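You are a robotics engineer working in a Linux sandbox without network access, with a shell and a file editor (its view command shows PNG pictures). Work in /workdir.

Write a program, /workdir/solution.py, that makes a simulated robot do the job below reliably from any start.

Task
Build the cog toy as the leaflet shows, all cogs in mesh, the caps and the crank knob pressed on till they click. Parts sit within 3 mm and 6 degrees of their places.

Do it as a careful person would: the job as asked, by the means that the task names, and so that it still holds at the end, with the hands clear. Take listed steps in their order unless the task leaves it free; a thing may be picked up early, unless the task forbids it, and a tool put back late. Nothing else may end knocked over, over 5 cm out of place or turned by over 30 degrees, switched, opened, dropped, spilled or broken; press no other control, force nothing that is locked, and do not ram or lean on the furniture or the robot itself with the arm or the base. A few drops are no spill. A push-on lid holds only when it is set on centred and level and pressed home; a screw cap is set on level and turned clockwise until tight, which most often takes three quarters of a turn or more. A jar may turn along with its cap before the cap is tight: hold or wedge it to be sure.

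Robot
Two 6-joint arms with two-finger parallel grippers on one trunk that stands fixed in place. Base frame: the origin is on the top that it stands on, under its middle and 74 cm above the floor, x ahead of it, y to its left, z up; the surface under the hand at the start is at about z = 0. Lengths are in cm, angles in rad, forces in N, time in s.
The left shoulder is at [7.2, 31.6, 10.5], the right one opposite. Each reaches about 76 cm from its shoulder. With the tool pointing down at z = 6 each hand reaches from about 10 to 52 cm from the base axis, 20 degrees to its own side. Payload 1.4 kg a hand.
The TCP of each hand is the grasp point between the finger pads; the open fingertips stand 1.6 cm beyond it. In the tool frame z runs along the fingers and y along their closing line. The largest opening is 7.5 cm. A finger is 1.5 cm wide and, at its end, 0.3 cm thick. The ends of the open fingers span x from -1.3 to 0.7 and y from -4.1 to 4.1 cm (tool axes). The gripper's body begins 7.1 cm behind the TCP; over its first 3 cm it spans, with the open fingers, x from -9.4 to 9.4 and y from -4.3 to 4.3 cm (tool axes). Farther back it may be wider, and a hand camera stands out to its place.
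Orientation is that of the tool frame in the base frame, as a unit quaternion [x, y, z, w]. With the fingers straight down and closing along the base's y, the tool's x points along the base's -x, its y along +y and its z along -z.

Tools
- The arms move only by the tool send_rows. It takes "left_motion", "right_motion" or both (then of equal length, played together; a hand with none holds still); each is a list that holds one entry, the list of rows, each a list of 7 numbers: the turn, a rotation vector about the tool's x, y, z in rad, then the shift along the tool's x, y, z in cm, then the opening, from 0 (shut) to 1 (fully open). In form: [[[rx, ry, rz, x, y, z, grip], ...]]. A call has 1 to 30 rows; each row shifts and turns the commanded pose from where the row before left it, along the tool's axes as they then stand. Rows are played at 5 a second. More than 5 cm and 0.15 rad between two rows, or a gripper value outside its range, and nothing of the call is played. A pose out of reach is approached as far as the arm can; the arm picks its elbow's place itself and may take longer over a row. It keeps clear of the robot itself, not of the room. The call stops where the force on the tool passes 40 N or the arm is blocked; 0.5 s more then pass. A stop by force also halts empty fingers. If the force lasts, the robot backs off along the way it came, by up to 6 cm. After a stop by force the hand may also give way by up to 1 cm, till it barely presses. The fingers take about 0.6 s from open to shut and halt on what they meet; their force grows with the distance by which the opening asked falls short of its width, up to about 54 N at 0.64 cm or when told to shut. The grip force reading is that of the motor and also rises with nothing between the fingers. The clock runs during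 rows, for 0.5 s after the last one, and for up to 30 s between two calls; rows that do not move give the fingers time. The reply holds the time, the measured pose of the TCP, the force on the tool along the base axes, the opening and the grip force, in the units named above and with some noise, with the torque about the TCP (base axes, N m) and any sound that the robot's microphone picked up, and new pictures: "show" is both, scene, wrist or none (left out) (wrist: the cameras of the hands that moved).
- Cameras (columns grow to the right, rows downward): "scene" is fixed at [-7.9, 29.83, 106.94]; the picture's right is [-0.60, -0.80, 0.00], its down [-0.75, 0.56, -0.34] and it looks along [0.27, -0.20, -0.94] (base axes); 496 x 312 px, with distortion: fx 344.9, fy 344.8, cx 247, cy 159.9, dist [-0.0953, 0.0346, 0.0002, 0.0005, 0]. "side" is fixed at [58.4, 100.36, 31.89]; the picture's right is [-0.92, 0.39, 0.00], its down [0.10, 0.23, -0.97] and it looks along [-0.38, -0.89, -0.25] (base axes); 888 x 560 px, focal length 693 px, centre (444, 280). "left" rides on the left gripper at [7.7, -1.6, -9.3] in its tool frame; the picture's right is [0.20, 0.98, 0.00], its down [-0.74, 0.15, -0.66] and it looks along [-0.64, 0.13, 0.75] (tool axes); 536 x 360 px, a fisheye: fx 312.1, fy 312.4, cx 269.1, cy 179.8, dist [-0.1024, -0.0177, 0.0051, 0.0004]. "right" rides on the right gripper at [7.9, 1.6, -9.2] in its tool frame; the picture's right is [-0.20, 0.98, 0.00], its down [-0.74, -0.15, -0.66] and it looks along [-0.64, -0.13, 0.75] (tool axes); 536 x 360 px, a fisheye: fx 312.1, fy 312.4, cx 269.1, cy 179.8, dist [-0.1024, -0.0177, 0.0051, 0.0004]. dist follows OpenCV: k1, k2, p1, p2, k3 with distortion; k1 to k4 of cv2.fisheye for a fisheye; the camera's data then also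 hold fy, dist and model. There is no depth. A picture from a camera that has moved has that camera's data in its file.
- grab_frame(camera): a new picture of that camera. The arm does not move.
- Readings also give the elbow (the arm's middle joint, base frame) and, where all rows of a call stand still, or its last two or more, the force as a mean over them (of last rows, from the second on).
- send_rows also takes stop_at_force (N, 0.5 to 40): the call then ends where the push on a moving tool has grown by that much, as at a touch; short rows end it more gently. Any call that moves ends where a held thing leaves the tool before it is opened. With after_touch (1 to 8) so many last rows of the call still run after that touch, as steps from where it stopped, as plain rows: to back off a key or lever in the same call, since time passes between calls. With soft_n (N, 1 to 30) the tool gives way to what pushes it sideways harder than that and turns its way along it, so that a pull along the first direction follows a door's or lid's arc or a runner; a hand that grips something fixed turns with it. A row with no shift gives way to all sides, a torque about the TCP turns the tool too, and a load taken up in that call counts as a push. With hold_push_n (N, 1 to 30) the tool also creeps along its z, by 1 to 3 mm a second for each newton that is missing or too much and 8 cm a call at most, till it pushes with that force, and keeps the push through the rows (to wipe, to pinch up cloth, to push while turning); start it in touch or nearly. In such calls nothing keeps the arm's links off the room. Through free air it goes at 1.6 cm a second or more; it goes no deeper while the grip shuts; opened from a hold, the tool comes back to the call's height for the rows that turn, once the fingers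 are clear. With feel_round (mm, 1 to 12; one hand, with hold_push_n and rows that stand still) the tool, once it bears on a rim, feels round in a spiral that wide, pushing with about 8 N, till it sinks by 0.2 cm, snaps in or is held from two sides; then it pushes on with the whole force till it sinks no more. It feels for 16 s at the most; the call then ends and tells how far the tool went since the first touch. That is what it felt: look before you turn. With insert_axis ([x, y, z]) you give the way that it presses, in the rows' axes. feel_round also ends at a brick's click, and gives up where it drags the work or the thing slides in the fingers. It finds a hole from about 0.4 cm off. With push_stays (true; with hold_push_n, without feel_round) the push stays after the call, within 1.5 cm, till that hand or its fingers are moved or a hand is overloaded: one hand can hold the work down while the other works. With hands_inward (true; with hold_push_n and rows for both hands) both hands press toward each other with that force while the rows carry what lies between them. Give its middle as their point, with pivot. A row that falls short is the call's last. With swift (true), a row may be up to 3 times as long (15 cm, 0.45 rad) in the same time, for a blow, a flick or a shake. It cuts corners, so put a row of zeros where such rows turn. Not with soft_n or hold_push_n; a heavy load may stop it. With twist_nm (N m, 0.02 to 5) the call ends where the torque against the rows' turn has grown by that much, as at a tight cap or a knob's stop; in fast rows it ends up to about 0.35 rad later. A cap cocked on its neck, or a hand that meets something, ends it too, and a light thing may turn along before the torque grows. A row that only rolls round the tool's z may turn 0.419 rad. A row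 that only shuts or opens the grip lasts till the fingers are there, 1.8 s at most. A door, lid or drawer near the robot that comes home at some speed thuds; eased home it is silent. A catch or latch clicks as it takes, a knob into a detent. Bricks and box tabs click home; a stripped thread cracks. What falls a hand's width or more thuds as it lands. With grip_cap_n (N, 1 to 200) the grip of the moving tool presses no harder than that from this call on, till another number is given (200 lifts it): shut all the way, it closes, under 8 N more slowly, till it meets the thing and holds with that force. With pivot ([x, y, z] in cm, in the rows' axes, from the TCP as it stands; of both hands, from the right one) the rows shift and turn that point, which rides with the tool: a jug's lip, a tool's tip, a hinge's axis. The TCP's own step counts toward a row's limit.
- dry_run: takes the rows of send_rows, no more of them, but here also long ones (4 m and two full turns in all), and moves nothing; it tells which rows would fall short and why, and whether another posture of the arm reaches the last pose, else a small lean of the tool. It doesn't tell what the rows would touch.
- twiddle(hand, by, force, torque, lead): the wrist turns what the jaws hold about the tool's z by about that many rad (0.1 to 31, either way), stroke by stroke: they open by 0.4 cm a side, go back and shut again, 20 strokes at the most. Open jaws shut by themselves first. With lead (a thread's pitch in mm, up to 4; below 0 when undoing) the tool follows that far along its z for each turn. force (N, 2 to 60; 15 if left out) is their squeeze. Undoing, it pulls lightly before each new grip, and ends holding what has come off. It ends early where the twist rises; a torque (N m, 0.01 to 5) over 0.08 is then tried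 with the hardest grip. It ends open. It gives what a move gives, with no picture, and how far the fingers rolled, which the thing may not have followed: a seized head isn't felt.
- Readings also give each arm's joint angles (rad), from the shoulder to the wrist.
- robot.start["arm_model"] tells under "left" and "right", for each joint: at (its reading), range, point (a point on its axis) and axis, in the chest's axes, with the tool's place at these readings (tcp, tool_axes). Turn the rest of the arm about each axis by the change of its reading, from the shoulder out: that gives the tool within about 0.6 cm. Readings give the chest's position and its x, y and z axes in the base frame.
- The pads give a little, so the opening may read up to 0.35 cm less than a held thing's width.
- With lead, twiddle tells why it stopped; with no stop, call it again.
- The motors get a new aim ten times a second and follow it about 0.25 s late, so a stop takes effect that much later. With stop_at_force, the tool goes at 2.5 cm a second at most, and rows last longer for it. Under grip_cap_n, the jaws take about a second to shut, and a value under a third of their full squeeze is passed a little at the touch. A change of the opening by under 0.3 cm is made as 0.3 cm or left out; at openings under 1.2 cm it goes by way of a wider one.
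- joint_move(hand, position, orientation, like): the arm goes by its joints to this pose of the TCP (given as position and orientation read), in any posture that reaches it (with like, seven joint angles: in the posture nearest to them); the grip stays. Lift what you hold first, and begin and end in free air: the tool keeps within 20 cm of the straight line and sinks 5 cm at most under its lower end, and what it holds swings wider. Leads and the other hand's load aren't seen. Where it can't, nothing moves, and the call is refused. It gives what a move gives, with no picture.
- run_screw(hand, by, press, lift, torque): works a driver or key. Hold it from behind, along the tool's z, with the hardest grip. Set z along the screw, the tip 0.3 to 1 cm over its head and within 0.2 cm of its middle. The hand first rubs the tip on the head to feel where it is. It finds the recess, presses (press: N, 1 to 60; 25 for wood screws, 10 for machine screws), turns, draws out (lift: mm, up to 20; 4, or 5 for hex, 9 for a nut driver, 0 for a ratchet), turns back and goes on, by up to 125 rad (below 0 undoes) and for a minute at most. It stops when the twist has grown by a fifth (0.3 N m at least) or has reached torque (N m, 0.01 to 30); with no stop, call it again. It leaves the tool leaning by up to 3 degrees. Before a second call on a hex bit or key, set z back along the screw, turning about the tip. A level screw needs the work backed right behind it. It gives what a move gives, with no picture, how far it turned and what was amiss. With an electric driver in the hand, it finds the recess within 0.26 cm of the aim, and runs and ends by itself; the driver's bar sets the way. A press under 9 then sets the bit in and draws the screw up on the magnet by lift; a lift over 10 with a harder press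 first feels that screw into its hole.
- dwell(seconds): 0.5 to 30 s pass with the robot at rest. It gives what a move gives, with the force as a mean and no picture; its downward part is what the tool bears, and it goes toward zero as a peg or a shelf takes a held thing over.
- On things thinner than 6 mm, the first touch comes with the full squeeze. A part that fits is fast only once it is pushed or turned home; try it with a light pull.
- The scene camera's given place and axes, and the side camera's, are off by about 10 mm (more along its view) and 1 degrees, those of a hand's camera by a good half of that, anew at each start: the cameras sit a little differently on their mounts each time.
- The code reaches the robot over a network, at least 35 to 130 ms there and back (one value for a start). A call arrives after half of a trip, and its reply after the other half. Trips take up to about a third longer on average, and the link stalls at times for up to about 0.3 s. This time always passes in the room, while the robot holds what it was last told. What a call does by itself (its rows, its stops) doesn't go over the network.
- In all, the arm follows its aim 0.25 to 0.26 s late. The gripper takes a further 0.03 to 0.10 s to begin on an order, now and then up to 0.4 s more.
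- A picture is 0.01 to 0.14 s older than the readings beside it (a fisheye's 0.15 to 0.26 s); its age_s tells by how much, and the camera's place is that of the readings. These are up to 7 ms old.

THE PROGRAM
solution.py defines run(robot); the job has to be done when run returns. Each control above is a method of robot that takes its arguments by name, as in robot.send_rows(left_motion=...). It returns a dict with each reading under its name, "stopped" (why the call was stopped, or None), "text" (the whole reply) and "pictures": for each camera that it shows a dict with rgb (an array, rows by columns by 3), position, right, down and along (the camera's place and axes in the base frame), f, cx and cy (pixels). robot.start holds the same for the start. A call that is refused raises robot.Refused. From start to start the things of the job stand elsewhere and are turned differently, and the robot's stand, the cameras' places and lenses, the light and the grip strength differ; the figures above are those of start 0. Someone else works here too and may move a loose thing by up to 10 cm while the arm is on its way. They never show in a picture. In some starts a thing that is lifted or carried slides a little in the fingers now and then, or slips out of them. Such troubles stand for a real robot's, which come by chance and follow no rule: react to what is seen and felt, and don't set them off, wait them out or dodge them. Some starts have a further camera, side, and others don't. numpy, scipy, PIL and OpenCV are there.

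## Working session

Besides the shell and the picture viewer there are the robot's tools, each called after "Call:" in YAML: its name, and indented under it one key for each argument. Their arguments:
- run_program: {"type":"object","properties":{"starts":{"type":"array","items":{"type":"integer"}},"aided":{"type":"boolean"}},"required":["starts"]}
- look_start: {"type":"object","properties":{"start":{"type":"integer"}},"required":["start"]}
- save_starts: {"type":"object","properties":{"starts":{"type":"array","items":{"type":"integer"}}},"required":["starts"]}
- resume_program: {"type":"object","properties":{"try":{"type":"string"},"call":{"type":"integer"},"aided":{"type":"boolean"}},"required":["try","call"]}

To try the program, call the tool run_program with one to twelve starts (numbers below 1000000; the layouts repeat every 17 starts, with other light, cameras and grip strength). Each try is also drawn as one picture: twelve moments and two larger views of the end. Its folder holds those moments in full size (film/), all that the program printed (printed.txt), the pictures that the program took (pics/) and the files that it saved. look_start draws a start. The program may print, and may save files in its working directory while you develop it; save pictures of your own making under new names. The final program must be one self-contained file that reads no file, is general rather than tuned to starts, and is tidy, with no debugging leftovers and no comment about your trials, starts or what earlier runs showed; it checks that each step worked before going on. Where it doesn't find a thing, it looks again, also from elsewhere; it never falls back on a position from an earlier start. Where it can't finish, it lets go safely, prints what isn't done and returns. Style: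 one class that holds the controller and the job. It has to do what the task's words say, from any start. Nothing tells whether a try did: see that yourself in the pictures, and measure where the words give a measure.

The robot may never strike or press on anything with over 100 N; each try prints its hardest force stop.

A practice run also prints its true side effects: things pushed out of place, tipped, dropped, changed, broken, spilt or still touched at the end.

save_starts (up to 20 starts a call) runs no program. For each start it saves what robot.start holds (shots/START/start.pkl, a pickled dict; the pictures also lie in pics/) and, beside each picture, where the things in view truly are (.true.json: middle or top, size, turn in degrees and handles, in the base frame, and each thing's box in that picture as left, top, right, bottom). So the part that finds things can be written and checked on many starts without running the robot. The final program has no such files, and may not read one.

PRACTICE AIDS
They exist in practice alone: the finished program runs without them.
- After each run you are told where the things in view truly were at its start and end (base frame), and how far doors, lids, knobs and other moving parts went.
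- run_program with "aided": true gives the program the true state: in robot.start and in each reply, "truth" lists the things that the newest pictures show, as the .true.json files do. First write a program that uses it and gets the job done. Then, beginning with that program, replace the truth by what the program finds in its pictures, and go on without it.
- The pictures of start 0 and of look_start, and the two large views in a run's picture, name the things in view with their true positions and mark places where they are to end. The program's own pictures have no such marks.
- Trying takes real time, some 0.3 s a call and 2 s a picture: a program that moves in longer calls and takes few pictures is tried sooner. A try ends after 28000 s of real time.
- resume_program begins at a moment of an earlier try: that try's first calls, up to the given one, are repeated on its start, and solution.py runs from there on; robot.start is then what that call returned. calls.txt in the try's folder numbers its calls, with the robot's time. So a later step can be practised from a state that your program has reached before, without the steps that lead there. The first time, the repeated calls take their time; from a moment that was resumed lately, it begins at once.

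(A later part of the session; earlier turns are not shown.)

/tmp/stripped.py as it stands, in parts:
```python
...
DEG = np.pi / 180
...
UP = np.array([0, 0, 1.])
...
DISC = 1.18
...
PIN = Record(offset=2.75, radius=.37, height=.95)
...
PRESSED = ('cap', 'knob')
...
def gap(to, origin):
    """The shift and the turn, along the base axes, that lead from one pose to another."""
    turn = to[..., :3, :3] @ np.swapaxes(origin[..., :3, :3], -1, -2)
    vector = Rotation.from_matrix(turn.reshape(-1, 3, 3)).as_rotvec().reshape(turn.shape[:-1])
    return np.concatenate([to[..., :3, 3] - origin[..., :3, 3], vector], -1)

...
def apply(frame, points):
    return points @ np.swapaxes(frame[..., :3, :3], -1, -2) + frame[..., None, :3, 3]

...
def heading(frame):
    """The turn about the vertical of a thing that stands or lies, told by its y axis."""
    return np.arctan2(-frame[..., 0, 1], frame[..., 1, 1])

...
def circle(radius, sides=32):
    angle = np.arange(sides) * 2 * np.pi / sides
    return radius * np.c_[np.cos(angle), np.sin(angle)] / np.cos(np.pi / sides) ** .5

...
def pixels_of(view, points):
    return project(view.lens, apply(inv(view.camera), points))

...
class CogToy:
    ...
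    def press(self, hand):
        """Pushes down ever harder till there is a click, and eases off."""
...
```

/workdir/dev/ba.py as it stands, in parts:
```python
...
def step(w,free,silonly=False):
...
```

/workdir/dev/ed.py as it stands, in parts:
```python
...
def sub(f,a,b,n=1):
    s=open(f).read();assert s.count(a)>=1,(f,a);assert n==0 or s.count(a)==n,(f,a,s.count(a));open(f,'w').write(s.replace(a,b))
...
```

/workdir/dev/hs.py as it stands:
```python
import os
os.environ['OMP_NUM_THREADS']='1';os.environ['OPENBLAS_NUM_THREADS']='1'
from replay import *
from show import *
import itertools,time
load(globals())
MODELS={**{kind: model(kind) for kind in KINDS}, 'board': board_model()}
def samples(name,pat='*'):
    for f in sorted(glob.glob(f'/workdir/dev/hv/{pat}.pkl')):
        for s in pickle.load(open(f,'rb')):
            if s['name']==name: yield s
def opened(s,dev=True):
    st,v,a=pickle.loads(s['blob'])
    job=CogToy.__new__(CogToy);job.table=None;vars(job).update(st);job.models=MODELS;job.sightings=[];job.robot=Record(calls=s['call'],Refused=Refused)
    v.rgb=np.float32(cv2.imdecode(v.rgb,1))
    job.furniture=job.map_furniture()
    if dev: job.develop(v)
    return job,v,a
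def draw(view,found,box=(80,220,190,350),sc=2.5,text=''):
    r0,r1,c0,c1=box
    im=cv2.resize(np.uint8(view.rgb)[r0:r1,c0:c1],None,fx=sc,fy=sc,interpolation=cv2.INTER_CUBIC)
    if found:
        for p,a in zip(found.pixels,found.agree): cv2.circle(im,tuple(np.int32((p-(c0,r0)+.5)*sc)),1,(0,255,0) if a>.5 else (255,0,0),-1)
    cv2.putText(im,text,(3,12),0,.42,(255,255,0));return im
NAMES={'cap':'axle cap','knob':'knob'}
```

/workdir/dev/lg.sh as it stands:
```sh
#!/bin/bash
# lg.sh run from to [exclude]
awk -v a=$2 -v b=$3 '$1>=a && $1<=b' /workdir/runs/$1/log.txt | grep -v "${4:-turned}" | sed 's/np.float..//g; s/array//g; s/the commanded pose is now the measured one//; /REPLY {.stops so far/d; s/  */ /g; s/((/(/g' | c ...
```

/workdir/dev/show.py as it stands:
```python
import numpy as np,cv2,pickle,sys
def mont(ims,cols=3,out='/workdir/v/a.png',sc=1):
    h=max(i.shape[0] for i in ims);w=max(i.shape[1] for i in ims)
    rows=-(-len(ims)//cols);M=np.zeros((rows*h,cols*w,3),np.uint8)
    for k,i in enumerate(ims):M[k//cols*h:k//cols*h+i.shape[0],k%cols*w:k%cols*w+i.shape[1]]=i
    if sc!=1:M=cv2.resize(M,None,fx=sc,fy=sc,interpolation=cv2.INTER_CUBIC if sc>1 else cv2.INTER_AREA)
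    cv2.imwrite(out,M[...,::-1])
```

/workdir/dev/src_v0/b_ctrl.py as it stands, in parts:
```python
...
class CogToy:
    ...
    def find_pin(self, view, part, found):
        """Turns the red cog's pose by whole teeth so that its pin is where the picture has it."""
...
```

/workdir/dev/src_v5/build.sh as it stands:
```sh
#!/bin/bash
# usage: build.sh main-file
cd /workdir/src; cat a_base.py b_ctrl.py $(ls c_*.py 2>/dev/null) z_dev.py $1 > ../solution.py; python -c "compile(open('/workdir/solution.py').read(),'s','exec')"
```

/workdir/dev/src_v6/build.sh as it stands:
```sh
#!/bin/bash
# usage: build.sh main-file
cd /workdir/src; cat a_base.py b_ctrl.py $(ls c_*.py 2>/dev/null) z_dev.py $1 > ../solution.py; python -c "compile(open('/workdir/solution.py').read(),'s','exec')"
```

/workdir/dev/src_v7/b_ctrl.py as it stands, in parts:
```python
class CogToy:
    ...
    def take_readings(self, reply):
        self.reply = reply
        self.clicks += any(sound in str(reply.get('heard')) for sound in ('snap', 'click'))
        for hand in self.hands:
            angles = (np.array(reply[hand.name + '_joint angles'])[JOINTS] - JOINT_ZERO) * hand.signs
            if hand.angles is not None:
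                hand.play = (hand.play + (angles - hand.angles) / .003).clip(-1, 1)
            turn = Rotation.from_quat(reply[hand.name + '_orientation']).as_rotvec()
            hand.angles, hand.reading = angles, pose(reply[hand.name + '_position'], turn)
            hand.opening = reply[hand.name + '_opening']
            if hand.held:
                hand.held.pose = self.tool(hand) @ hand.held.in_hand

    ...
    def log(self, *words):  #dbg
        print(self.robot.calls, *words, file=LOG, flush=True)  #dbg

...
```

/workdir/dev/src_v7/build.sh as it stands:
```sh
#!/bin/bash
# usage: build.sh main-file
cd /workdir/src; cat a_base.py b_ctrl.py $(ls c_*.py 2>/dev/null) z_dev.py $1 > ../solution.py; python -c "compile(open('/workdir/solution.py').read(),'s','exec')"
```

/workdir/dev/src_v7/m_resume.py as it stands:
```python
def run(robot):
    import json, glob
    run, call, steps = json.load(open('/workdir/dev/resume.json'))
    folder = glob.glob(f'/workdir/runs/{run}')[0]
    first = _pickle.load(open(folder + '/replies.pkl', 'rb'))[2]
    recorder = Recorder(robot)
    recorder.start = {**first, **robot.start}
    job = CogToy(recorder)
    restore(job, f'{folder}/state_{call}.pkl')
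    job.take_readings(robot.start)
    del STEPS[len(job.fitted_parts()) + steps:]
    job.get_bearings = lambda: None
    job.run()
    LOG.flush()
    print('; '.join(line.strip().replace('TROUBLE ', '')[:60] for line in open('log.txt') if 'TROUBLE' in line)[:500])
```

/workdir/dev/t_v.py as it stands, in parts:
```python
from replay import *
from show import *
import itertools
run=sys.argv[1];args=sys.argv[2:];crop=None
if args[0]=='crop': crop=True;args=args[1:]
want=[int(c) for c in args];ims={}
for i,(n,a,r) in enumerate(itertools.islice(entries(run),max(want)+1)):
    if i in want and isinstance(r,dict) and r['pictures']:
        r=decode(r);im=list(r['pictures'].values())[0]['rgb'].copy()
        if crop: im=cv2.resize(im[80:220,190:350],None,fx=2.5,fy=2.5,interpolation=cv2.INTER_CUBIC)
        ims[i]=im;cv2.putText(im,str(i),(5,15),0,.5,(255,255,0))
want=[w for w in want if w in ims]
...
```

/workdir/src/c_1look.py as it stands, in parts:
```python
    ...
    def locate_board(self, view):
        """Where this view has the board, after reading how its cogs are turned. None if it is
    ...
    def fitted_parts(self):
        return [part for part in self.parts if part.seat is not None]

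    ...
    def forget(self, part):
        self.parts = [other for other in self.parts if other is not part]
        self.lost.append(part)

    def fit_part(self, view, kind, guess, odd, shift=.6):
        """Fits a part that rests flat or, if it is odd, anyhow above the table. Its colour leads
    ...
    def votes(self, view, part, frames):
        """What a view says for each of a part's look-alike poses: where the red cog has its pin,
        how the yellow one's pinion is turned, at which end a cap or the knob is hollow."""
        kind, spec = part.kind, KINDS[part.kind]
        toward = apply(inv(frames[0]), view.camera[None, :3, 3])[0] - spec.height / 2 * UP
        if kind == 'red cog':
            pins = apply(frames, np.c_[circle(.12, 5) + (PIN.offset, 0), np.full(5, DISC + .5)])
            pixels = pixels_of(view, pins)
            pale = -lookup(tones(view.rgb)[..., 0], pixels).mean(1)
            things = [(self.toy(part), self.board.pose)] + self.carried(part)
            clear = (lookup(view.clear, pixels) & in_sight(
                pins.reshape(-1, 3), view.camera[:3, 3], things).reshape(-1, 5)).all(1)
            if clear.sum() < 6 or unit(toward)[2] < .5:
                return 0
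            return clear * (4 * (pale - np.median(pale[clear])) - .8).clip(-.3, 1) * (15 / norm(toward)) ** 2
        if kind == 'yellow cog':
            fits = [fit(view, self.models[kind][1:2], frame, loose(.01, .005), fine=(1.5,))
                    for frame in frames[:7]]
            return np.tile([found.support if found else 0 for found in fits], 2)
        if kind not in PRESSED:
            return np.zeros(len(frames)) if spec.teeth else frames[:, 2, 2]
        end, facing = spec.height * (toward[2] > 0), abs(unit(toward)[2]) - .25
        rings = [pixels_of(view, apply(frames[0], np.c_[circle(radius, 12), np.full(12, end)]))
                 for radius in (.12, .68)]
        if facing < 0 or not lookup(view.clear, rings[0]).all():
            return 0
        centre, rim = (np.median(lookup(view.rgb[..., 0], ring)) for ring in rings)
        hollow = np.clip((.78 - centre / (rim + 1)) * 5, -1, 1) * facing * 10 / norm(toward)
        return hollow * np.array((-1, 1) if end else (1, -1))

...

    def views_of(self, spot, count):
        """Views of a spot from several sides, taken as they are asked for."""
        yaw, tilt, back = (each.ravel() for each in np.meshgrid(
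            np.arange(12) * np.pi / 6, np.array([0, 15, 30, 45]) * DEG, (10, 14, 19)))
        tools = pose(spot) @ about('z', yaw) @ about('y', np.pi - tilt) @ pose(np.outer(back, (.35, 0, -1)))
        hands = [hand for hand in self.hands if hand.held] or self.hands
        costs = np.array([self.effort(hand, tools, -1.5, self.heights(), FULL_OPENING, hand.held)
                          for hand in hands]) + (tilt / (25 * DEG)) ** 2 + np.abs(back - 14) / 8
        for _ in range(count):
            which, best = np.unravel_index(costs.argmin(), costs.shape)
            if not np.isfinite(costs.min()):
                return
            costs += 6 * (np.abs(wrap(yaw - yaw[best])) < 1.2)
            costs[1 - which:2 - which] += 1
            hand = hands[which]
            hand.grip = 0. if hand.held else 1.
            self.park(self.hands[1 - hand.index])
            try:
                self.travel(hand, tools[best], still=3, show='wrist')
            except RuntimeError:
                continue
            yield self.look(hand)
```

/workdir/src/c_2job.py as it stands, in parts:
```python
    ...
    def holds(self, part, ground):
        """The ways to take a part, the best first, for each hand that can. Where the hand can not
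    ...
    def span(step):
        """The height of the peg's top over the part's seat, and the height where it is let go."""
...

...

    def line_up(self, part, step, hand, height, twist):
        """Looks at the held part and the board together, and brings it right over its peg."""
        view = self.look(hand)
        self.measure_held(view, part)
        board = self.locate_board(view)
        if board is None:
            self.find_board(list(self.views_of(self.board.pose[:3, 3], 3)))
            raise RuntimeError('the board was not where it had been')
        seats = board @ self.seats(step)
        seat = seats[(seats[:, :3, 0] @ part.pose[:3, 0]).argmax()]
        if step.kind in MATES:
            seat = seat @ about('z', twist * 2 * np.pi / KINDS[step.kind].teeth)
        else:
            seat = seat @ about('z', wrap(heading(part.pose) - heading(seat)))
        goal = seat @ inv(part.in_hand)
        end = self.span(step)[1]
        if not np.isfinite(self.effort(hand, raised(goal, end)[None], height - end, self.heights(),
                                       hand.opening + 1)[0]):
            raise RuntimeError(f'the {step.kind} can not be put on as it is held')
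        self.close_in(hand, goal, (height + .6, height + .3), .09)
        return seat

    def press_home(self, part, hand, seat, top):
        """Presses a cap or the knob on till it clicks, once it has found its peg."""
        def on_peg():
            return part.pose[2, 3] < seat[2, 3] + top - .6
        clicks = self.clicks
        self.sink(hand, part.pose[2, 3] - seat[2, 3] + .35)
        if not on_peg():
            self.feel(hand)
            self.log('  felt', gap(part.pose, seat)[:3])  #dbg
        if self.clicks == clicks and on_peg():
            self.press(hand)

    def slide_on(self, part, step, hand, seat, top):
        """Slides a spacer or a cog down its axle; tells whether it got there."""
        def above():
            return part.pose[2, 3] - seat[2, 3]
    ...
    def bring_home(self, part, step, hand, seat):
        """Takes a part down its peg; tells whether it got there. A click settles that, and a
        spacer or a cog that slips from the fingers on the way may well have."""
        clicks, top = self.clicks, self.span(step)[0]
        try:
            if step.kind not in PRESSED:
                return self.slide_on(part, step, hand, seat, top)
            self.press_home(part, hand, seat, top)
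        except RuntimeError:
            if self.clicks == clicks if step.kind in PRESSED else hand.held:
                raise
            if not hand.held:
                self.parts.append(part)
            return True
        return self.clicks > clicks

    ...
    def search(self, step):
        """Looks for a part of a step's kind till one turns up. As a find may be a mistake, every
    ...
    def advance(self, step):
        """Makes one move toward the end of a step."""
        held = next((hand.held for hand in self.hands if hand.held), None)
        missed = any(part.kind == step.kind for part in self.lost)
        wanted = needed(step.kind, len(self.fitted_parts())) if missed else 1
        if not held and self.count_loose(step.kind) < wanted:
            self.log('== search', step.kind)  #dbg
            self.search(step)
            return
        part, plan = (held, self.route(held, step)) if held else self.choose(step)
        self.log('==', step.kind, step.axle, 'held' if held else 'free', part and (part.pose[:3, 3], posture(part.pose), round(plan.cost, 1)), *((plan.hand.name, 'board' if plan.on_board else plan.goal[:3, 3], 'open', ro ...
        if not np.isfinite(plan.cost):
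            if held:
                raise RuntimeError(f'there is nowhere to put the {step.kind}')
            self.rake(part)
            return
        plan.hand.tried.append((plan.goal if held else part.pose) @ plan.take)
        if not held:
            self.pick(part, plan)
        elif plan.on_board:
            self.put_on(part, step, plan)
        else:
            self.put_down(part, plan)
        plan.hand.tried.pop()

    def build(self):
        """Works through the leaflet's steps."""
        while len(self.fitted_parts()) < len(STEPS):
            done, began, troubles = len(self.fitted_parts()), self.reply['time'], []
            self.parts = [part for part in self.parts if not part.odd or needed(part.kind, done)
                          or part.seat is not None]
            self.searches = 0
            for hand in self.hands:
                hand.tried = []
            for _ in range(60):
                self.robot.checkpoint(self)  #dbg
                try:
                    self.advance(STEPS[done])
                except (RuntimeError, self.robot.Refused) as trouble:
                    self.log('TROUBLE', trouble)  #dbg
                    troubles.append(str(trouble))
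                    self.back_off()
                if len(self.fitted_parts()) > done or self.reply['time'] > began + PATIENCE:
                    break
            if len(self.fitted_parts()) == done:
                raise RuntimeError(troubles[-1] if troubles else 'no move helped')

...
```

```bash
cd /workdir; dev/lg.sh 032_start7 571 620 "turned\|dry" 200 | tail -70; python dev/t_v.py 032_start7 557 567 575 587 599; ls runs/032_start7/film
```

```text
571 glide [0. 0. 3.5] miss [-0.13 -0.18 -0.64] [-0.59 0.76 -0.15] F [-0.1, -0.6, -0.4]
571 == knob 0 held ([ 38.59, -11.19, 2.75]), 'upright', (1.8)) right board open 1.7 lean -0.0 tilts 9 10
573 travel right [34.36 -4.03 12.25] way 2 rows 9 1.53 0.53
575 glide [-0.15 0.18 -1.03] miss [ 0.06 -0.01 0.13] [ 0.18 -0.18 -0.13] F [0.2, 0.0, 0.4]
575 held 0.96 0 29 [-0.05 -0.14 0.02 -0.01 -0.02 0. ]
575 board 0.8 882 [-0.07 0.21 0.03 -0. 0. 0.01] [0.01 0.02 0.02]
576 glide [-0.6 0.43 -0.48] miss [-0.07 0.04 -0.1 ] [0. 0.12 0.57] F [-1.0, -0.7, -0.3]
577 glide [ 0.07 -0.04 -0.2 ] miss [-0.01 0.16 0.11] [ 0.31 -0.05 0.33] F [0.1, 0.4, 0.5]
578 glide [ 0.01 -0.16 -0.11] miss [-0.06 0.06 -0. ] [0.01 0.16 0.1 ] F [0.5, 0.9, -0.2]
579 glide [ 0. 0. -1.6] miss [-0.03 -0.08 0.17] [-0.16 0.02 -0.08] F [-0.1, -0.3, 1.5]
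580 glide [ 0. 0. -2.2] miss [-0.08 -0.07 2.05] [ 1.16 -1.14 -0.18] F [-0.4, -0.8, 10.4]
581 glide [ 0. 0. -1.2] miss [-0.04 -0.06 1.14] [ 0.62 -0.69 -0.09] F [-2.7, -1.3, 14.7]
582 glide [ 0. 0. -1.2] miss [-0.03 -0.08 1.07] [ 0.46 -0.66 -0.31] F [-1.4, -1.1, 20.8]
583 glide [ 0. 0. -1.2] miss [-0.01 0.01 1.08] [ 0.31 -0.34 -0.04] F [-2.5, -3.2, 25.9]
584 glide [ 0. 0. -1.2] miss [-0.01 0.03 0.47] [ 0.31 -0.33 -0.28] F [-4.4, -4.1, 28.0]
585 glide [0. 0. 5.45] miss [ 0.23 0.22 -4.77] [-2.21 2.2 0.17] F [-1.7, -1.4, 4.7]
586 glide [0. 0. 3.25] miss [ 0.06 0.01 -1.34] [-0.85 0.78 0.39] F [-2.2, -2.1, -1.1]
587 glide [-0.03 -0.04 0.74] miss [-0.03 0.08 -0.28] [-0.37 0.28 -0.12] F [-0.2, 0.2, -0.1]
587 held 0.97 0 27 [-0.19 -0.02 -0.17 -0.01 0.01 0. ]
587 board 0.79 868 [-0.05 0.17 0.04 -0. 0. 0.01] [0.01 0.02 0.02]
588 glide [ 0.07 -0.29 -0.31] miss [0.02 0.05 0.09] [0.06 0.12 0.42] F [0.3, 1.6, 0.6]
589 glide [-0.02 -0.05 -0.39] miss [ 0.02 -0.03 0.01] [ 0.13 -0.1 0.11] F [0.6, 1.1, 0.4]
590 glide [ 0. 0. -1.62] miss [ 0.06 -0. 0.22] [ 0.08 -0.1 -0.14] F [-0.1, 0.5, 0.9]
591 glide [ 0. 0. -2.2] miss [-0.11 -0.04 1.8 ] [ 0.69 -0.77 -0.16] F [0.3, 0.6, 9.1]
592 glide [ 0. 0. -1.2] miss [-0.03 -0.08 1.1 ] [ 0.69 -0.61 -0.05] F [-1.6, -1.1, 13.2]
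593 glide [ 0. 0. -1.2] miss [-0.04 -0.01 1.11] [ 0.63 -0.53 -0.06] F [-2.3, -2.4, 19.9]
594 glide [ 0. 0. -1.2] miss [-0.01 -0.02 1.14] [ 0.61 -0.68 -0.15] F [-3.0, -2.3, 23.2]
595 glide [ 0. 0. -1.2] miss [-0.03 -0.02 0.78] [ 0.38 -0.44 0.04] F [-3.7, -2.9, 27.2]
596 glide [ 0. 0. -1.2] miss [-0.02 -0.06 0.69] [ 0.1 -0.05 -0.42] F [-4.4, -4.5, 29.5]
597 glide [0. 0. 6.26] miss [ 0.26 0.32 -5.45] [-2.07 2.04 0.24] F [-0.8, -2.1, 3.9]
598 glide [0. 0. 3.47] miss [ 0.12 0.08 -1.18] [-0.93 0.87 0.22] F [-1.2, -0.7, -0.5]
599 glide [-0.22 -0.14 0.58] miss [ 0.06 0.04 -0.08] [ 0.21 -0.17 -0.02] F [0.2, -0.4, -1.5]
599 held 0.81 0 26 [-0.08 -0.01 -0.3 0. 0.02 0. ]
599 board 0.8 875 [-0.06 0.18 0.07 -0. 0. 0.01] [0.01 0.02 0.02]
600 glide [ 0.02 -0.13 -0.6 ] miss [-0.06 -0.05 -0.15] [-0.75 0.5 -0.14] F [-0.1, -0.2, -0.1]
601 glide [ 0.06 0.05 -0.15] miss [0.02 0.05 0.07] [ 0.09 -0.01 0.31] F [-1.2, -0.8, 0.2]
602 glide [ 0. 0. -1.67] miss [-0.01 0.03 0.13] [ 0.16 -0.17 0.05] F [0.8, 0.1, 0.9]
603 glide [ 0. 0. -2.2] miss [-0.05 -0.07 1.79] [ 0.77 -0.71 0.16] F [0.5, 0.3, 9.1]
604 glide [ 0. 0. -1.2] miss [-0.05 -0.05 1.12] [ 0.61 -0.68 -0.15] F [-1.0, -1.1, 12.6]
605 glide [ 0. 0. -1.2] miss [-0.04 0.01 1.12] [ 0.54 -0.6 0. ] F [-1.7, -1.8, 18.3]
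606 glide [ 0. 0. -1.2] miss [ 0.03 -0.06 1.15] [ 0.69 -0.63 0.02] F [-3.6, -3.2, 22.4]
607 glide [ 0. 0. -1.2] miss [-0.05 -0. 0.77] [ 0.24 -0.25 -0.08] F [-2.9, -4.5, 27.5]
608 REPLY {'heard': 'pop'} opening 1.66
608 glide [ 0. 0. -1.2] miss [-0.07 -0.05 0.62] [-0.01 -0. -0.12] F [-4.3, -3.6, 30.0]
609 REPLY {'heard': 'snap'} opening 1.66
609 glide [0. 0. 6.21] miss [ 0.31 0.18 -5.39] [-2. 1.97 -0.14] F [-3.0, -2.6, 4.2]
611 glide [0. 0. 3.5] miss [ 0.01 0.04 -0.52] [-0.29 0.35 0.07] F [-0.6, 0.0, -0.3]
612 travel right [ 18.01 -42.01 14. ] way 1 rows 17 -0.36 -0.74
00_0s.png
01_40s.png
02_79s.png
03_117s.png
04_167s.png
05_233s.png
06_321s.png
07_460s.png
08_660s.png
09_771s.png
10_906s.png
11_1015s.png
```

View /workdir/v/a.png

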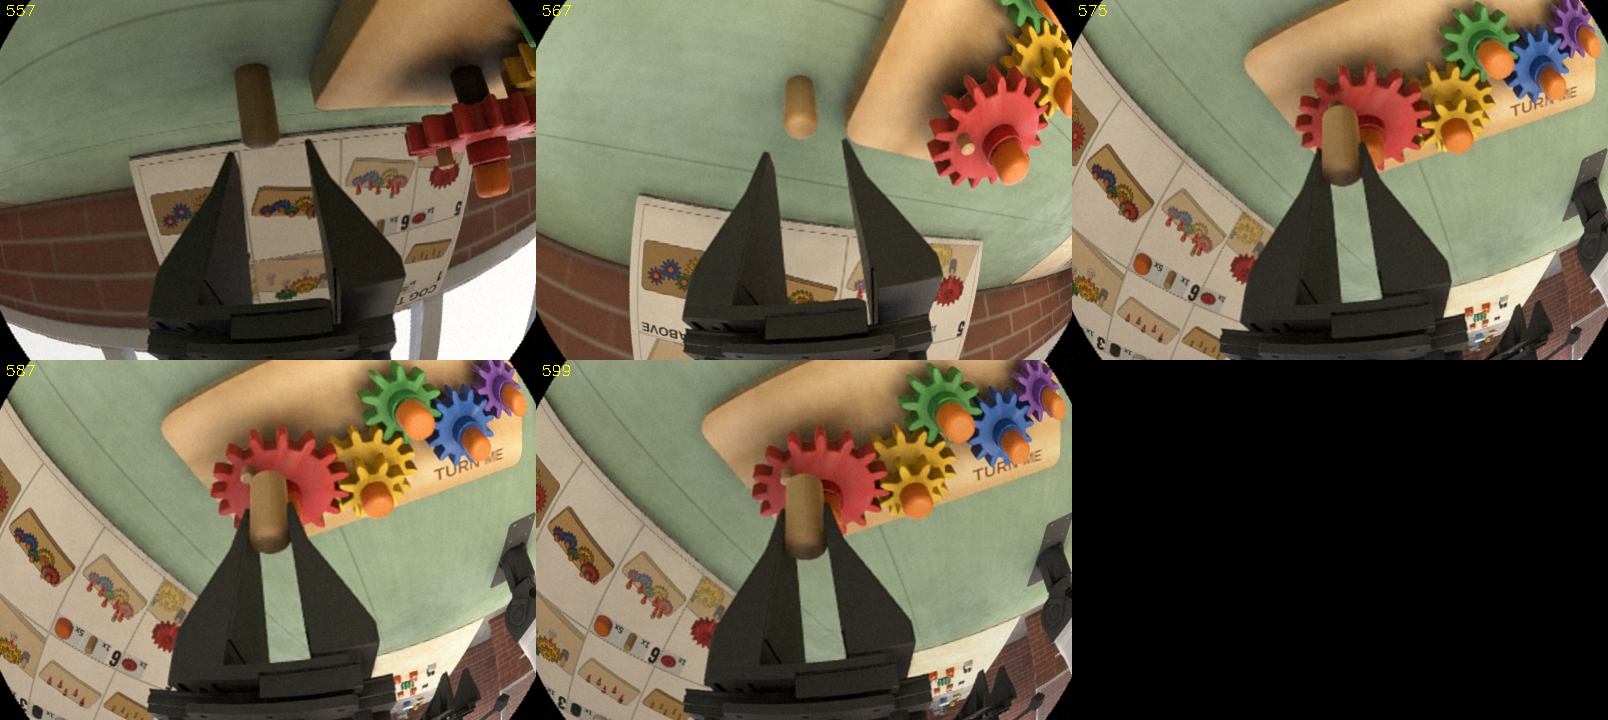

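```bash
cd /workdir; grep -n "red cog turned\|INJECT\|TROUBLE" runs/032_start7/log.txt | tail -16 | cut -c1-120; echo; n=$(grep -m1 "stops so far" runs/032_start12/log.txt | cut -d' ' -f1); echo $n; dev/lg.sh 032_start12 $((n-12)) $((n+3)) "turned\|dry" 200; echo; grep -h -o "'heard': '[^']*'" runs/0[23]*/log.txt | sort | uniq -c
```

```text
272:231     red cog turned -0.7 0.78 231
291:242     red cog turned -0.1 0.7 204
315:264     red cog turned -0.0 0.91 87
343:285     red cog turned 0.1 0.9 89
367:303     red cog turned -0.1 0.89 186
392:323     red cog turned -0.0 0.88 167
426:356 INJECT knob [34.98, -4.55, 12.35]
428:358 TROUBLE the knob slipped out of the fingers
479:411 INJECT knob [34.54, -6.01, 13.23]
481:413 TROUBLE the knob slipped out of the fingers
532:461 INJECT knob [35.17, -4.74, 12.05]
534:463 TROUBLE the knob slipped out of the fingers
630:551 TROUBLE the fingers missed the knob
664:575     red cog turned -7.6 0.79 166
683:587     red cog turned 2.3 0.79 159
702:599     red cog turned 2.4 0.77 166

145
133 glide [0.09 0.07 0. ] miss [ 0.09 -0.07 0.02] [-0.12 -0.27 0.07] F [-0.2, 1.2, -0.4]
134 glide [ 0. 0. -1.33] miss [-0.12 0.07 0.18] [ 0.23 0.21 -0. ] F [-0.4, -0.6, 0.4]
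135 glide [ 0. 0. -2.38] miss [-0. 0.04 0.07] [-0.04 -0.33 -0. ] F [-0.6, 0.2, -0.2]
137 glide [0. 0. 4.83] miss [-0. -0.03 -0.31] [ 0.16 0.27 -0.1 ] F [-0.1, 0.0, -0.8]
137 board 0.76 552 [-0.06 -0.04 -0.02 -0. 0. 0. ] [0.02 0.01 0.02]
137 check (0.82), 60, ([-0.01, -0.03, 0.15, -0. , -0. , -0. ]))
137 == green cog 2 free ([ 15.46, -23.36, 0. ]), 'upright', (3.0)) right board open 4.1 lean 0.0 tilts 18 18
138 travel left [18.01 42.03 14. ] way 1 rows 9 2.58 1.2
141 travel right [ 15.9 -23.35 6.57] way 1 rows 7 2.86 1.2
142 hover (0.83), 155, ([-0.19, 0.02, 0.01, -0. , -0. , 0. ]), ([0.01, 0.01, 0.06])) [0. 0.]
143 glide [-0.47 0.01 -2.62] miss [-0.12 0.02 0.02] [-0.32 -0.02 -0.26] F [0.0, 0.0, -0.2]
144 glide [ 0.12 -0.02 -0.82] miss [-0.06 0.08 -0.02] [0.06 0.23 0.08] F [0.1, 0.0, -0.1]
145 REPLY {'stopped': 'stopped in row 1 (right hand): the force on the tool passed its limit at 40 N (the readings are from after the stop); ', 'stops so far': '1, the hardest at 40 N'} opening 2.44
145 gripped 2.44
146 glide [0. 0. 3.5] miss [ 0.01 0.02 -0.18] [-0.12 0.22 -0.06] F [0.3, 0.1, 0.8]
146 == green cog 2 held ([ 15.34, -23.35, 3.32]), 'upright', (2.7)) right board open 2.4 lean -0.0 tilts 19 19
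147 travel right [30.47 15.24 10.93] way 1 rows 12 1.47 1.18

      2 'heard': 'pop'
    427 'heard': 'snap'
     11 'heard': 'thud'
```

```bash
cd /workdir; grep -l "'pop'" runs/0[23]*/log.txt; grep -h "passed its limit" runs/0[23]*/log.txt | wc -l;  grep "passed its limit" runs/0[23]*/log.txt | cut -c1-140; f=$(grep -l "'pop'" runs/0[23]*/log.txt | head -1); grep -B14 -A8 "'pop'" $f | grep -v turned | cut -c1-160 | sed 's/  */ /g'
```

```text
runs/020_start5/log.txt
runs/032_start7/log.txt
3
runs/020_start5/log.txt:385   REPLY {'stopped': 'stopped in row 6 (left hand): the force on the tool passed its limit at 41 N (the readings 
runs/020_start5/log.txt:386 TROUBLE stopped in row 6 (left hand): the force on the tool passed its limit at 41 N (the readings are from afte
runs/032_start12/log.txt:145   REPLY {'stopped': 'stopped in row 1 (right hand): the force on the tool passed its limit at 40 N (the reading
385 REPLY {'stopped': 'stopped in row 6 (left hand): the force on the tool passed its limit at 41 N (the readings are from after the stop); the commanded pose
386 REPLY {'stops so far': '1, the hardest at 41 N'} opening 1.95
386 glide [-2.4 3.54 -4.59] miss [ 2.99 -4.07 5.77] [-13.73 -10.45 0.7 ] F [1.4, 2.7, 3.4]
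386 TROUBLE stopped in row 6 (left hand): the force on the tool passed its limit at 41 N (the readings are from after the stop); the commanded pose is now the m
386 == cap 0 held (array([22.92, -4.62, 6.65]), 'upright', np.float64(3.2)) left [13.5 -6. 0. ] open 1.9 lean 0.04 tilts 39 21
387 travel left [13.35 -5.8 5.89] way 1 rows 5 1.5 1.2
388 REPLY {'stops so far': '1, the hardest at 41 N'} opening 1.98
388 held 0.74 0 24 [-0.23 -0.09 -0.13 0. -0.1 -0. ]
389 REPLY {'left hand out of reach, approached as far as the arm can': "row 8 (row 8: the arm would meet the robot's body; short by 0.9 cm and 0.035 rad)", 's
390 REPLY {'stops so far': '1, the hardest at 41 N'} opening 2.04
390 glide [-4.62 0.51 -6.31] miss [ 2.58 -1.39 4.99] [-8.4 -9.02 0.29] F [15.0, 10.3, 29.5]
390 TROUBLE left hand out of reach, approached as far as the arm can
390 == cap 0 held (array([16.43, -7.71, 5.77]), 'upright', np.float64(2.7)) left board open 2.0 lean 0.16 tilts 25 15
391 travel left [34.21 -2.06 11.31] way 1 rows 5 1.49 1.2
392 REPLY {'heard': 'pop', 'stops so far': '1, the hardest at 41 N'} opening 1.95
393 REPLY {'stops so far': '1, the hardest at 41 N'} opening 1.95
393 glide [15.48 4.78 2.99] miss [ 3.4 1.91 -2.51] [ 12.83 -12.78 -6.16] F [-6.2, -1.5, 6.1]
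393 held 0.94 0 20 [-0.29 0.06 -0.14 0. -0.08 -0. ]
393 board 0.37 331 [-0.16 0.01 0.14 -0. -0. -0. ] [0.03 0.03 0.04]
394 travel left [26.03 -6.85 12.25] way 2 rows 14 1.07 0.19
395 REPLY {'stops so far': '1, the hardest at 41 N'} opening 1.95
397 travel left [38.89 -1.29 9.67] way 3 rows 16 1.54 1.2
398 REPLY {'stops so far': '1, the hardest at 41 N'} opening 1.95
```

```bash
cd /workdir; python - <<'E'
import sys;sys.path.insert(0,'/workdir/dev')
from ed import *
sub(B,"""        self.clicks += any(sound in str(reply.get('heard')) for sound in ('snap', 'click'))
""","""        heard = str(reply.get('heard'))
        # A pop is a thing that has come off; the click with which it goes back does not count.
        self.clicks += ('snap' in heard or 'click' in heard) - ('pop' in heard)
""")
sub(B,"""        self.searches = 0
""","""        self.searches = 0
        self.jostled = False
""")
sub(L,"""        self.lost.append(part)
""","""        self.lost.append(part)
        self.jostled = True
""")
sub(J,"""        goal = seat @ inv(part.in_hand)
        end = self.span(step)[1]
        if not np.isfinite""","""        if norm(gap(seat, part.pose)[:2]) > 2.5:
            raise RuntimeError(f'the peg for the {step.kind} was not where it had been')
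        goal = seat @ inv(part.in_hand)
        end = self.span(step)[1]
        if not np.isfinite""")
sub(J,"""        if self.clicks == clicks and on_peg():
            self.press(hand)
""","""        if self.clicks == clicks and on_peg():
            self.press(hand)
            if part.kind == 'knob' and self.clicks <= clicks:
                self.jostled = True
                raise RuntimeError('the knob did not click')
""")
sub(J,"if self.clicks == clicks if step.kind in PRESSED else hand.held:","if self.clicks <= clicks if step.kind in PRESSED else hand.held:")
sub(J,"""    def line_up(self, part""","""    def find_pin(self):
        \"\"\"Reads anew where the red cog has its pin, as a dropped part or a finger may turn it.\"\"\"
        cog = next(part for part in self.fitted_parts() if part.kind == 'red cog')
        cog.votes, self.jostled = cog.votes.clip(-.2), False
        for view in self.views_of((self.board.pose @ cog.seat)[:3, 3], 4):
            self.locate_board(view)
            self.log('  pin', np.sort(cog.votes)[-3:], heading(cog.seat) / DEG)  #dbg
            if np.sort(cog.votes)[-2] < -.8:
                break

    def line_up(self, part""")
sub(J,"""            self.search(step)
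            return
""","""            self.search(step)
            return
        if held and step.kind == 'knob' and self.jostled:
            self.find_pin()
            return
""")
sub(J,"""            self.searches = 0
            for hand in self.hands:
""","""            self.searches, self.jostled = 0, False
            for hand in self.hands:
""")
E
cat src/m_resume.py; cat src/z_dev.py; grep -n "^57[0-3] \|^ *57[0-3]" runs/032_start7/calls.txt | cut -c1-150; sed -n 1,3p runs/032_start7/calls.txt | cut -c1-150; ls runs/032_start7 | head -20
```

```text
def run(robot):
    import json, glob
    run, call, steps = json.load(open('/workdir/dev/resume.json'))
    folder = glob.glob(f'/workdir/runs/{run}')[0]
    first = _pickle.load(open(folder + '/replies.pkl', 'rb'))[2]
    recorder = Recorder(robot)
    recorder.start = {**first, **robot.start}
    job = CogToy(recorder)
    restore(job, f'{folder}/state_{call}.pkl')
    job.take_readings(robot.start)
    del STEPS[len(job.fitted_parts()) + steps:]
    job.get_bearings = lambda: None
    job.run()
    LOG.flush()
    print('; '.join(line.strip().replace('TROUBLE ', '')[:60] for line in open('log.txt') if 'TROUBLE' in line)[:500])


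import pickle as _pickle, time as _time, traceback as _tb
np.set_printoptions(precision=2, suppress=True, linewidth=200)


class Recorder:
    def __init__(self, robot):
        self._robot, self.Refused, self.start = robot, robot.Refused, robot.start
        self._file = open('replies.pkl', 'wb')
        self.calls = 0
        self._dump('start', {}, robot.start)

    def _dump(self, name, args, reply):
        if isinstance(reply, dict):
            reply = dict(reply)
            reply['pictures'] = {k: {**p, 'rgb': cv2.imencode('.png', p['rgb'], [cv2.IMWRITE_PNG_COMPRESSION, 1])[1]}
                                 for k, p in (reply.get('pictures') or {}).items()}
        _pickle.dump((name, args, reply), self._file)
        self._file.flush()

    def checkpoint(self, job):
        with open(f'state_{self.calls}.pkl', 'wb') as f:
            _pickle.dump({k: v for k, v in vars(job).items() if k not in ('robot', 'models', 'furniture', 'reply')}, f)

    def __getattr__(self, name):
        def call(**args):
            self.calls += 1
            try:
                reply = getattr(self._robot, name)(**args)
            except self.Refused as error:
                self._dump(name, args, str(error))
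                raise
            self._dump(name, args, reply)
            return reply
        return call


LOG = open('log.txt', 'w')


def restore(job, path):
    vars(job).update(_pickle.load(open(path, 'rb')))
    job.furniture = job.map_furniture()
570:570 945.1 s send_rows
571:571 946.7 s send_rows
572:572 946.8 s dry_run
573:573 946.9 s dry_run
1 0.2 s dry_run
2 5.5 s send_rows
3 5.7 s dry_run
calls.txt
film
film.png
log.txt
pics
printed.txt
replies.pkl
solution.py
state_101.pkl
state_110.pkl
state_120.pkl
state_123.pkl
state_129.pkl
state_138.pkl
state_147.pkl
state_157.pkl
state_166.pkl
state_178.pkl
state_185.pkl
state_195.pkl
```

```bash
cd /workdir; echo '["032_start7", 571, 1]' > dev/resume.json; src/build.sh m_resume.py; ls runs/032_start7/state_571.pkl
```

```text
runs/032_start7/state_571.pkl
```

Call:
resume_program:
  try: "032_start7"
  call: 571
  aided: true

```text
start 7: the program crashed; ended at 947 s after 0 calls; force stops 0; side effects: cog knob is still touched; picture: runs/033_start7/film.png
truly, at the start (base frame, cm): cog board middle [26.2, -1.2, 3.7], turned -179.0 degrees; red cog middle [18.9, -23.7, 1.1], turned 62.0 degrees; tall spacer middle [15.1, 17.1, 1.2], turned -99.0 degrees; yellow cog middle [3.4, 14.7, 1.4], turned -151.0 degrees; short spacer middle [51.0, 22.3, 0.5], turned 55.0 degrees; green cog middle [59.9, -29.3, 1.1], turned 157.0 degrees; short spacer middle [36.4, 27.9, 0.5], turned -33.0 degrees; blue cog middle [31.7, 14.3, 1.1], turned 144.0 degrees; short spacer middle [44.0, -17.6, 0.5], turned 61.0 degrees; purple cog middle [24.5, -45.2, 1.1], turned 0.0 degrees; short spacer middle [29.3, -14.7, 0.5], turned -170.0 degrees; axle cap middle [44.7, -4.7, 0.8], turned 147.0 degrees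; axle cap middle [41.8, 14.5, 0.8], turned 7.0 degrees; axle cap middle [46.0, 9.3, 0.8], turned -100.0 degrees; axle cap middle [49.0, -0.6, 0.8], turned -15.0 degrees; axle cap middle [34.1, -40.5, 0.8], turned -115.0 degrees
truly, at the end (base frame, cm): cog board middle [26.2, -1.0, 3.7], turned -179.0 degrees; red cog middle [35.0, -1.6, 5.5], turned -73.0 degrees; tall spacer middle [35.1, -1.6, 3.2], turned -61.0 degrees; yellow cog middle [29.4, 0.8, 4.3], turned -164.0 degrees; short spacer middle [16.3, -4.0, 2.5], turned -74.0 degrees; green cog middle [25.6, -3.9, 4.0], turned -103.0 degrees; short spacer middle [29.4, 0.8, 2.5], turned -68.0 degrees; blue cog middle [21.0, -0.9, 4.0], turned 105.0 degrees; short spacer middle [21.0, -0.8, 2.5], turned 107.0 degrees; purple cog middle [16.3, -3.9, 4.0], turned 104.0 degrees; short spacer middle [25.7, -3.9, 2.5], turned -145.0 degrees; axle cap middle [21.0, -0.8, 5.9], turned -90.0 degrees; axle cap middle [35.0, -1.6, 7.4], turned 84.0 degrees; axle cap middle [29.5, 0.8, 6.4], turned -53.0 degrees; axle cap middle [16.3, -3.9, 5.9], turned -87.0 degrees; axle cap middle [25.6, -3.9, 5.9], turned -51.0 degrees
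Traceback (most recent call last):
  File "solution.py", line 2200, in run
    job.run()
    ~~~~~~~^^
  File "solution.py", line 2135, in run
    self.build()
    ~~~~~~~~~~^^
  File "solution.py", line 2095, in build
    self.robot.checkpoint(self)  #dbg
    ~~~~~~~~~~~~~~~~~~~~~^^^^^^
  File "solution.py", line 2165, in checkpoint
    _pickle.dump({k: v for k, v in vars(job).items() if k not in ('robot', 'models', 'furniture', 'reply')}, f)
    ~~~~~~~~~~~~^^^^^^^^^^^^^^^^^^^^^^^^^^^^^^^^^^^^^^^^^^^^^^^^^^^^^^^^^^^^^^^^^^^^^^^^^^^^^^^^^^^^^^^^^^^^^^^
AttributeError: Can't get local object 'run.<locals>.<lambda>'
```

```bash
cd /workdir; sed -i 's/    job.get_bearings = lambda: None/    CogToy.get_bearings = lambda self: None/' src/m_resume.py; src/build.sh m_resume.py
```

```text
(no output)
```

Call:
resume_program:
  try: "032_start7"
  call: 571
  aided: true

```text
start 7: the program ran to its end; ended at 1007 s after 39 calls; force stops 0; side effects: none; picture: runs/034_start7/film.png
truly, at the start (base frame, cm): cog board middle [26.2, -1.2, 3.7], turned -179.0 degrees; red cog middle [18.9, -23.7, 1.1], turned 62.0 degrees; tall spacer middle [15.1, 17.1, 1.2], turned -99.0 degrees; yellow cog middle [3.4, 14.7, 1.4], turned -151.0 degrees; short spacer middle [51.0, 22.3, 0.5], turned 55.0 degrees; green cog middle [59.9, -29.3, 1.1], turned 157.0 degrees; short spacer middle [36.4, 27.9, 0.5], turned -33.0 degrees; blue cog middle [31.7, 14.3, 1.1], turned 144.0 degrees; short spacer middle [44.0, -17.6, 0.5], turned 61.0 degrees; purple cog middle [24.5, -45.2, 1.1], turned 0.0 degrees; short spacer middle [29.3, -14.7, 0.5], turned -170.0 degrees; axle cap middle [44.7, -4.7, 0.8], turned 147.0 degrees; axle cap middle [41.8, 14.5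, 0.8], turned 7.0 degrees; axle cap middle [46.0, 9.3, 0.8], turned -100.0 degrees; axle cap middle [49.0, -0.6, 0.8], turned -15.0 degrees; axle cap middle [34.1, -40.5, 0.8], turned -115.0 degrees
truly, at the end (base frame, cm): cog board middle [26.2, -1.0, 3.7], turned -179.0 degrees; red cog middle [35.1, -1.6, 5.5], turned -69.0 degrees; tall spacer middle [35.1, -1.6, 3.2], turned -58.0 degrees; yellow cog middle [29.4, 0.8, 4.3], turned -172.0 degrees; green cog middle [25.6, -3.9, 4.0], turned -93.0 degrees; blue cog middle [21.0, -0.9, 4.0], turned 96.0 degrees; purple cog middle [16.3, -3.9, 4.0], turned 115.0 degrees; short spacer middle [25.7, -3.9, 2.5], turned -144.0 degrees; axle cap middle [21.0, -0.8, 5.9], turned -90.0 degrees; axle cap middle [35.0, -1.6, 7.4], turned 85.0 degrees; axle cap middle [29.5, 0.8, 6.4], turned -53.0 degrees; axle cap middle [16.3, -3.9, 5.9], turned -87.0 degrees; axle cap middle [25.7, -3.9, 5.9], turned -51.0 degrees; crank knob middle [36.0, -4.2, 7.6], turned -87.0 degrees
The cog toy is built.
13 the knob did not click
```

```bash
cd /workdir; dev/lg.sh 034_start7 0 60 "glide\|dry" 150 | grep -v "cog turned" ; grep "red cog turned" runs/034_start7/log.txt
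```

```text
0 == knob 0 held ([ 38.6 , -11.2 , 2.75]), 'upright', (0.5)) right board open 1.7 lean -0.0 tilts 9 10
1 travel right [34.31 -4. 12.25] way 1 rows 3 0.74 0.53
3 held 0.89 0 29 [-0.02 -0.05 0.03 -0.01 -0.01 -0. ]
3 board 0.75 441 [-0.06 0.12 0.03 -0. -0. 0.02] [0.02 0.02 0.04]
13 TROUBLE the knob did not click
17 travel right [26.98 -5.39 16.63] way 1 rows 3 2.21 1.2
18 board 0.8 603 [ 0.04 0.14 -0.01 -0. -0. 0.01] [0.03 0.02 0.04]
18 pin [-0.2 -0.19 0. ] 87.18768949622145
19 travel right [37.21 -6.38 13.13] way 1 rows 13 3.49 1.2
20 board 0.84 929 [-0. 0.2 0.04 -0. -0. 0.01] [0.02 0.02 0.02]
20 pin [-0.07 -0.06 0. ] 86.98267214663852
21 travel right [26.98 -5.39 16.63] way 1 rows 13 3.64 1.2
22 board 0.8 591 [ 0.02 0.14 0.04 -0. -0. 0.01] [0.03 0.02 0.04]
22 pin [-0.07 -0.05 0. ] 86.86161326392664
23 travel right [37.21 -6.38 13.13] way 1 rows 13 3.49 1.2
24 board 0.87 909 [ 0.03 0.17 0.03 -0. -0. 0.01] [0.02 0.02 0.02]
24 pin [-0.42 -0.4 0. ] 154.46394628182856
24 == knob 0 held ([36.91, -5.92, 9.18]), 'upright', (0.8)) right board open 1.7 lean -0.01 tilts 15 10
25 travel right [36.66 -2.3 12.28] way 1 rows 8 1.53 1.2
27 held 0.88 0 29 [ 0.06 -0.08 -0.25 0. 0.03 -0. ]
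27 board 0.81 574 [-0.03 0.06 0. -0. 0. 0.02] [0.01 0.02 0.02]
34 REPLY {'heard': 'snap'} opening 1.66
38 travel right [ 18.01 -42.01 14. ] way 1 rows 16 1.06 0.68
3     red cog turned -7.8 0.8 194
18     red cog turned 4.1 0.9 135
20     red cog turned -0.2 0.83 149
22     red cog turned -0.1 0.92 130
24     red cog turned 0.1 0.83 148
27     red cog turned -0.1 0.79 192
```

```bash
cd /workdir; python dev/t_v.py 034_start7 18 20 22 24; cat dev/st.py; sed -n 1,40p dev/t_pin.py
```

```text
from replay import *
from show import *
import itertools,time
load(globals())
def state(run,call):
    job=CogToy(Record(start=decode(next(entries(run))[2]),calls=call,Refused=Refused))
    vars(job).update(pickle.load(open(f'{folder(run)}/state_{call}.pkl','rb')));job.furniture=job.map_furniture();return job
def view_at(job,run,call,last={}):
    for i,(n,a,r) in enumerate(itertools.islice(entries(run),call+1)):
        if isinstance(r,dict) and 'left_position' in r and i>job.robot.calls:
            job.take_readings(decode(r) if i==call else r)
    job.robot.calls=call
    hand=[h for h in job.hands if h.name in job.reply['pictures']][0];return job.look(hand)
from hs import *
import collections
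out=collections.defaultdict(list)
for f in sorted(glob.glob('/workdir/dev/hv/*.pkl')):
  for s in pickle.load(open(f,'rb')):
    tr=[t for t in s['truth'] or [] if 'red cog' in t['name']]
    if s['name']=='register' and s['call']<46:
        tr=[t for t in truth(int(s['run'].split('start')[1])) if 'red cog' in t['name']]
    if not tr or (s['run']=='014_start1' and s['call']>415) or (s['run']=='014_start14' and s['call']>105): continue
    job,view,a=opened(s,False);ps=[p for p in job.parts if p.kind=='red cog'];frame=None
    part=ps[0] if ps else Record(kind='red cog')
    if s['name']=='register' and s['call']<46:
        job.develop(view)
        for ray in job.blobs(view,'red cog',False):
            fo=job.identify(view,'red cog',ray,False);frame=fo and fo.pose
    elif ps and s['name']=='locate_board' and part.seat is not None and s['result'] is not None:
        job.develop(view);fo=job.fit_seated(view,part,s['result']);frame=fo.pose if fo and fo.support>.6 and fo.count>40 else None
    elif s['name'] in('measure_loose','measure_held') and a[0].kind=='red cog':
        job.develop(view);part=a[0];fo=job.fit_part(view,'red cog',part.pose,False,.4,(14,10,6,3));frame=fo.pose if fo and fo.support>.6 else None
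    if frame is None: continue
    frames=frame@twins('red cog');k=np.abs(wrap(heading(frames)-tr[0]['yaw']*DEG)).argmin()
    v=job.votes(view,part,frames)+np.zeros(16);v=np.roll(v,-k)
    out[s['run'],s['name']].append((v[0],v[1:].max()))
for k,v in out.items(): print(k[0][4:],k[1],' '.join(f'{a:.1f}/{b:.1f}' for a,b in v).replace('0.','.').replace('-.0','.0'))
```

View /workdir/v/a.png

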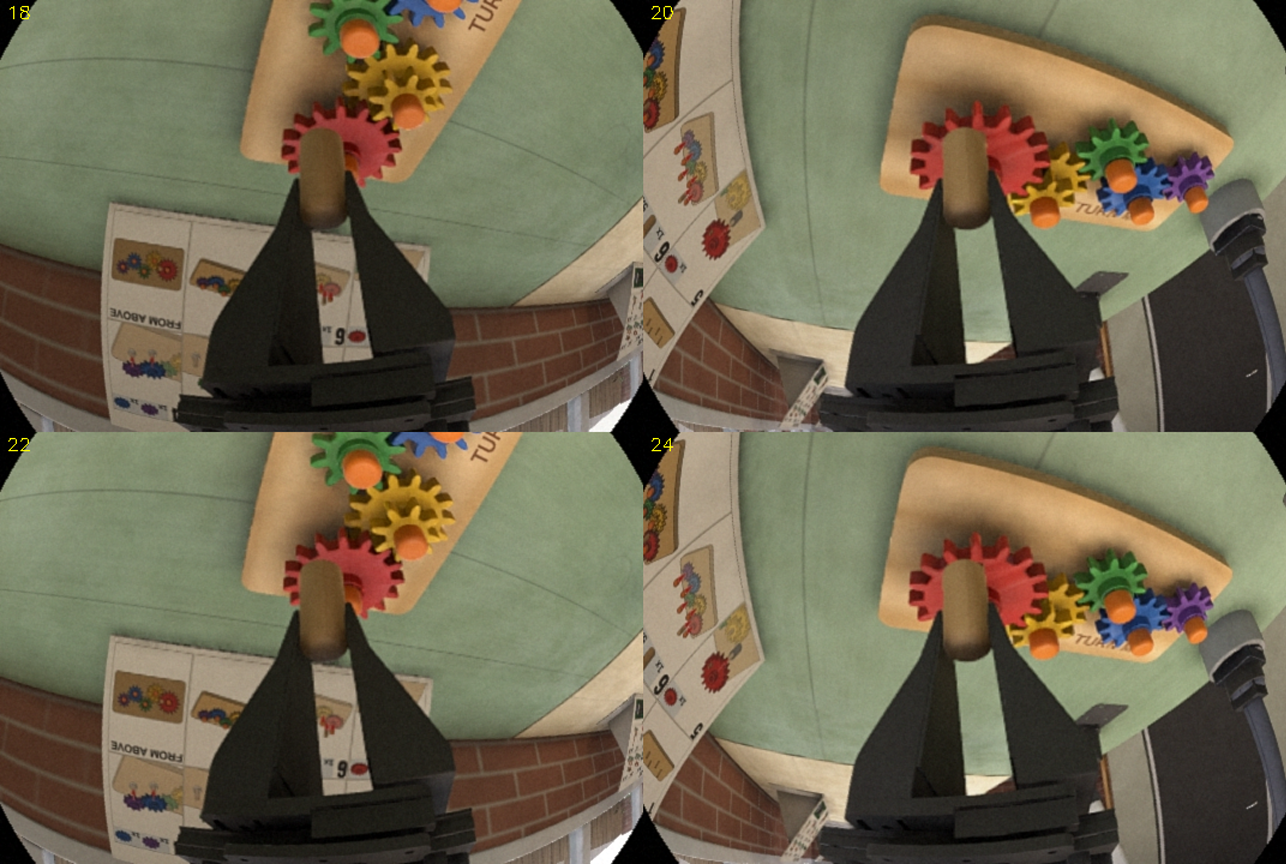

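```bash
cd /workdir; python - <<'E'
import sys;sys.path.insert(0,'/workdir/dev')
from ed import *
sub(L,"""    def views_of(self, spot, count):
        \"\"\"Views of a spot from several sides, taken as they are asked for.\"\"\"
""","""    def views_of(self, spot, count, aside=.35):
        \"\"\"Views of a spot from several sides, taken as they are asked for. With the hand less far
        aside, the spot shows beyond what it holds.\"\"\"
""")
sub(L,"np.outer(back, (.35, 0, -1))","np.outer(back, (aside, 0, -1))")
sub(J,"self.views_of((self.board.pose @ cog.seat)[:3, 3], 4):","self.views_of((self.board.pose @ cog.seat)[:3, 3] + DISC * UP, 4, 0):")
sub(J,"if np.sort(cog.votes)[-2] < -.8:","if np.sort(cog.votes)[-2] < -1.3:")
sub(L,"""            pins = apply(frames, np.c_[circle(.12, 5) + (PIN.offset, 0), np.full(5, DISC + .5)])
            pixels = pixels_of(view, pins)
""","""            pins, rims = (apply(frames, np.c_[circle(radius, 5) + (PIN.offset, 0), np.full(5, DISC + .5)])
                          for radius in (.12, .3))
            pixels = pixels_of(view, pins)
""")
sub(L,"pins.reshape(-1, 3), view.camera","rims.reshape(-1, 3), view.camera")
E
src/build.sh m_resume.py
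```

```text
(no output)
```

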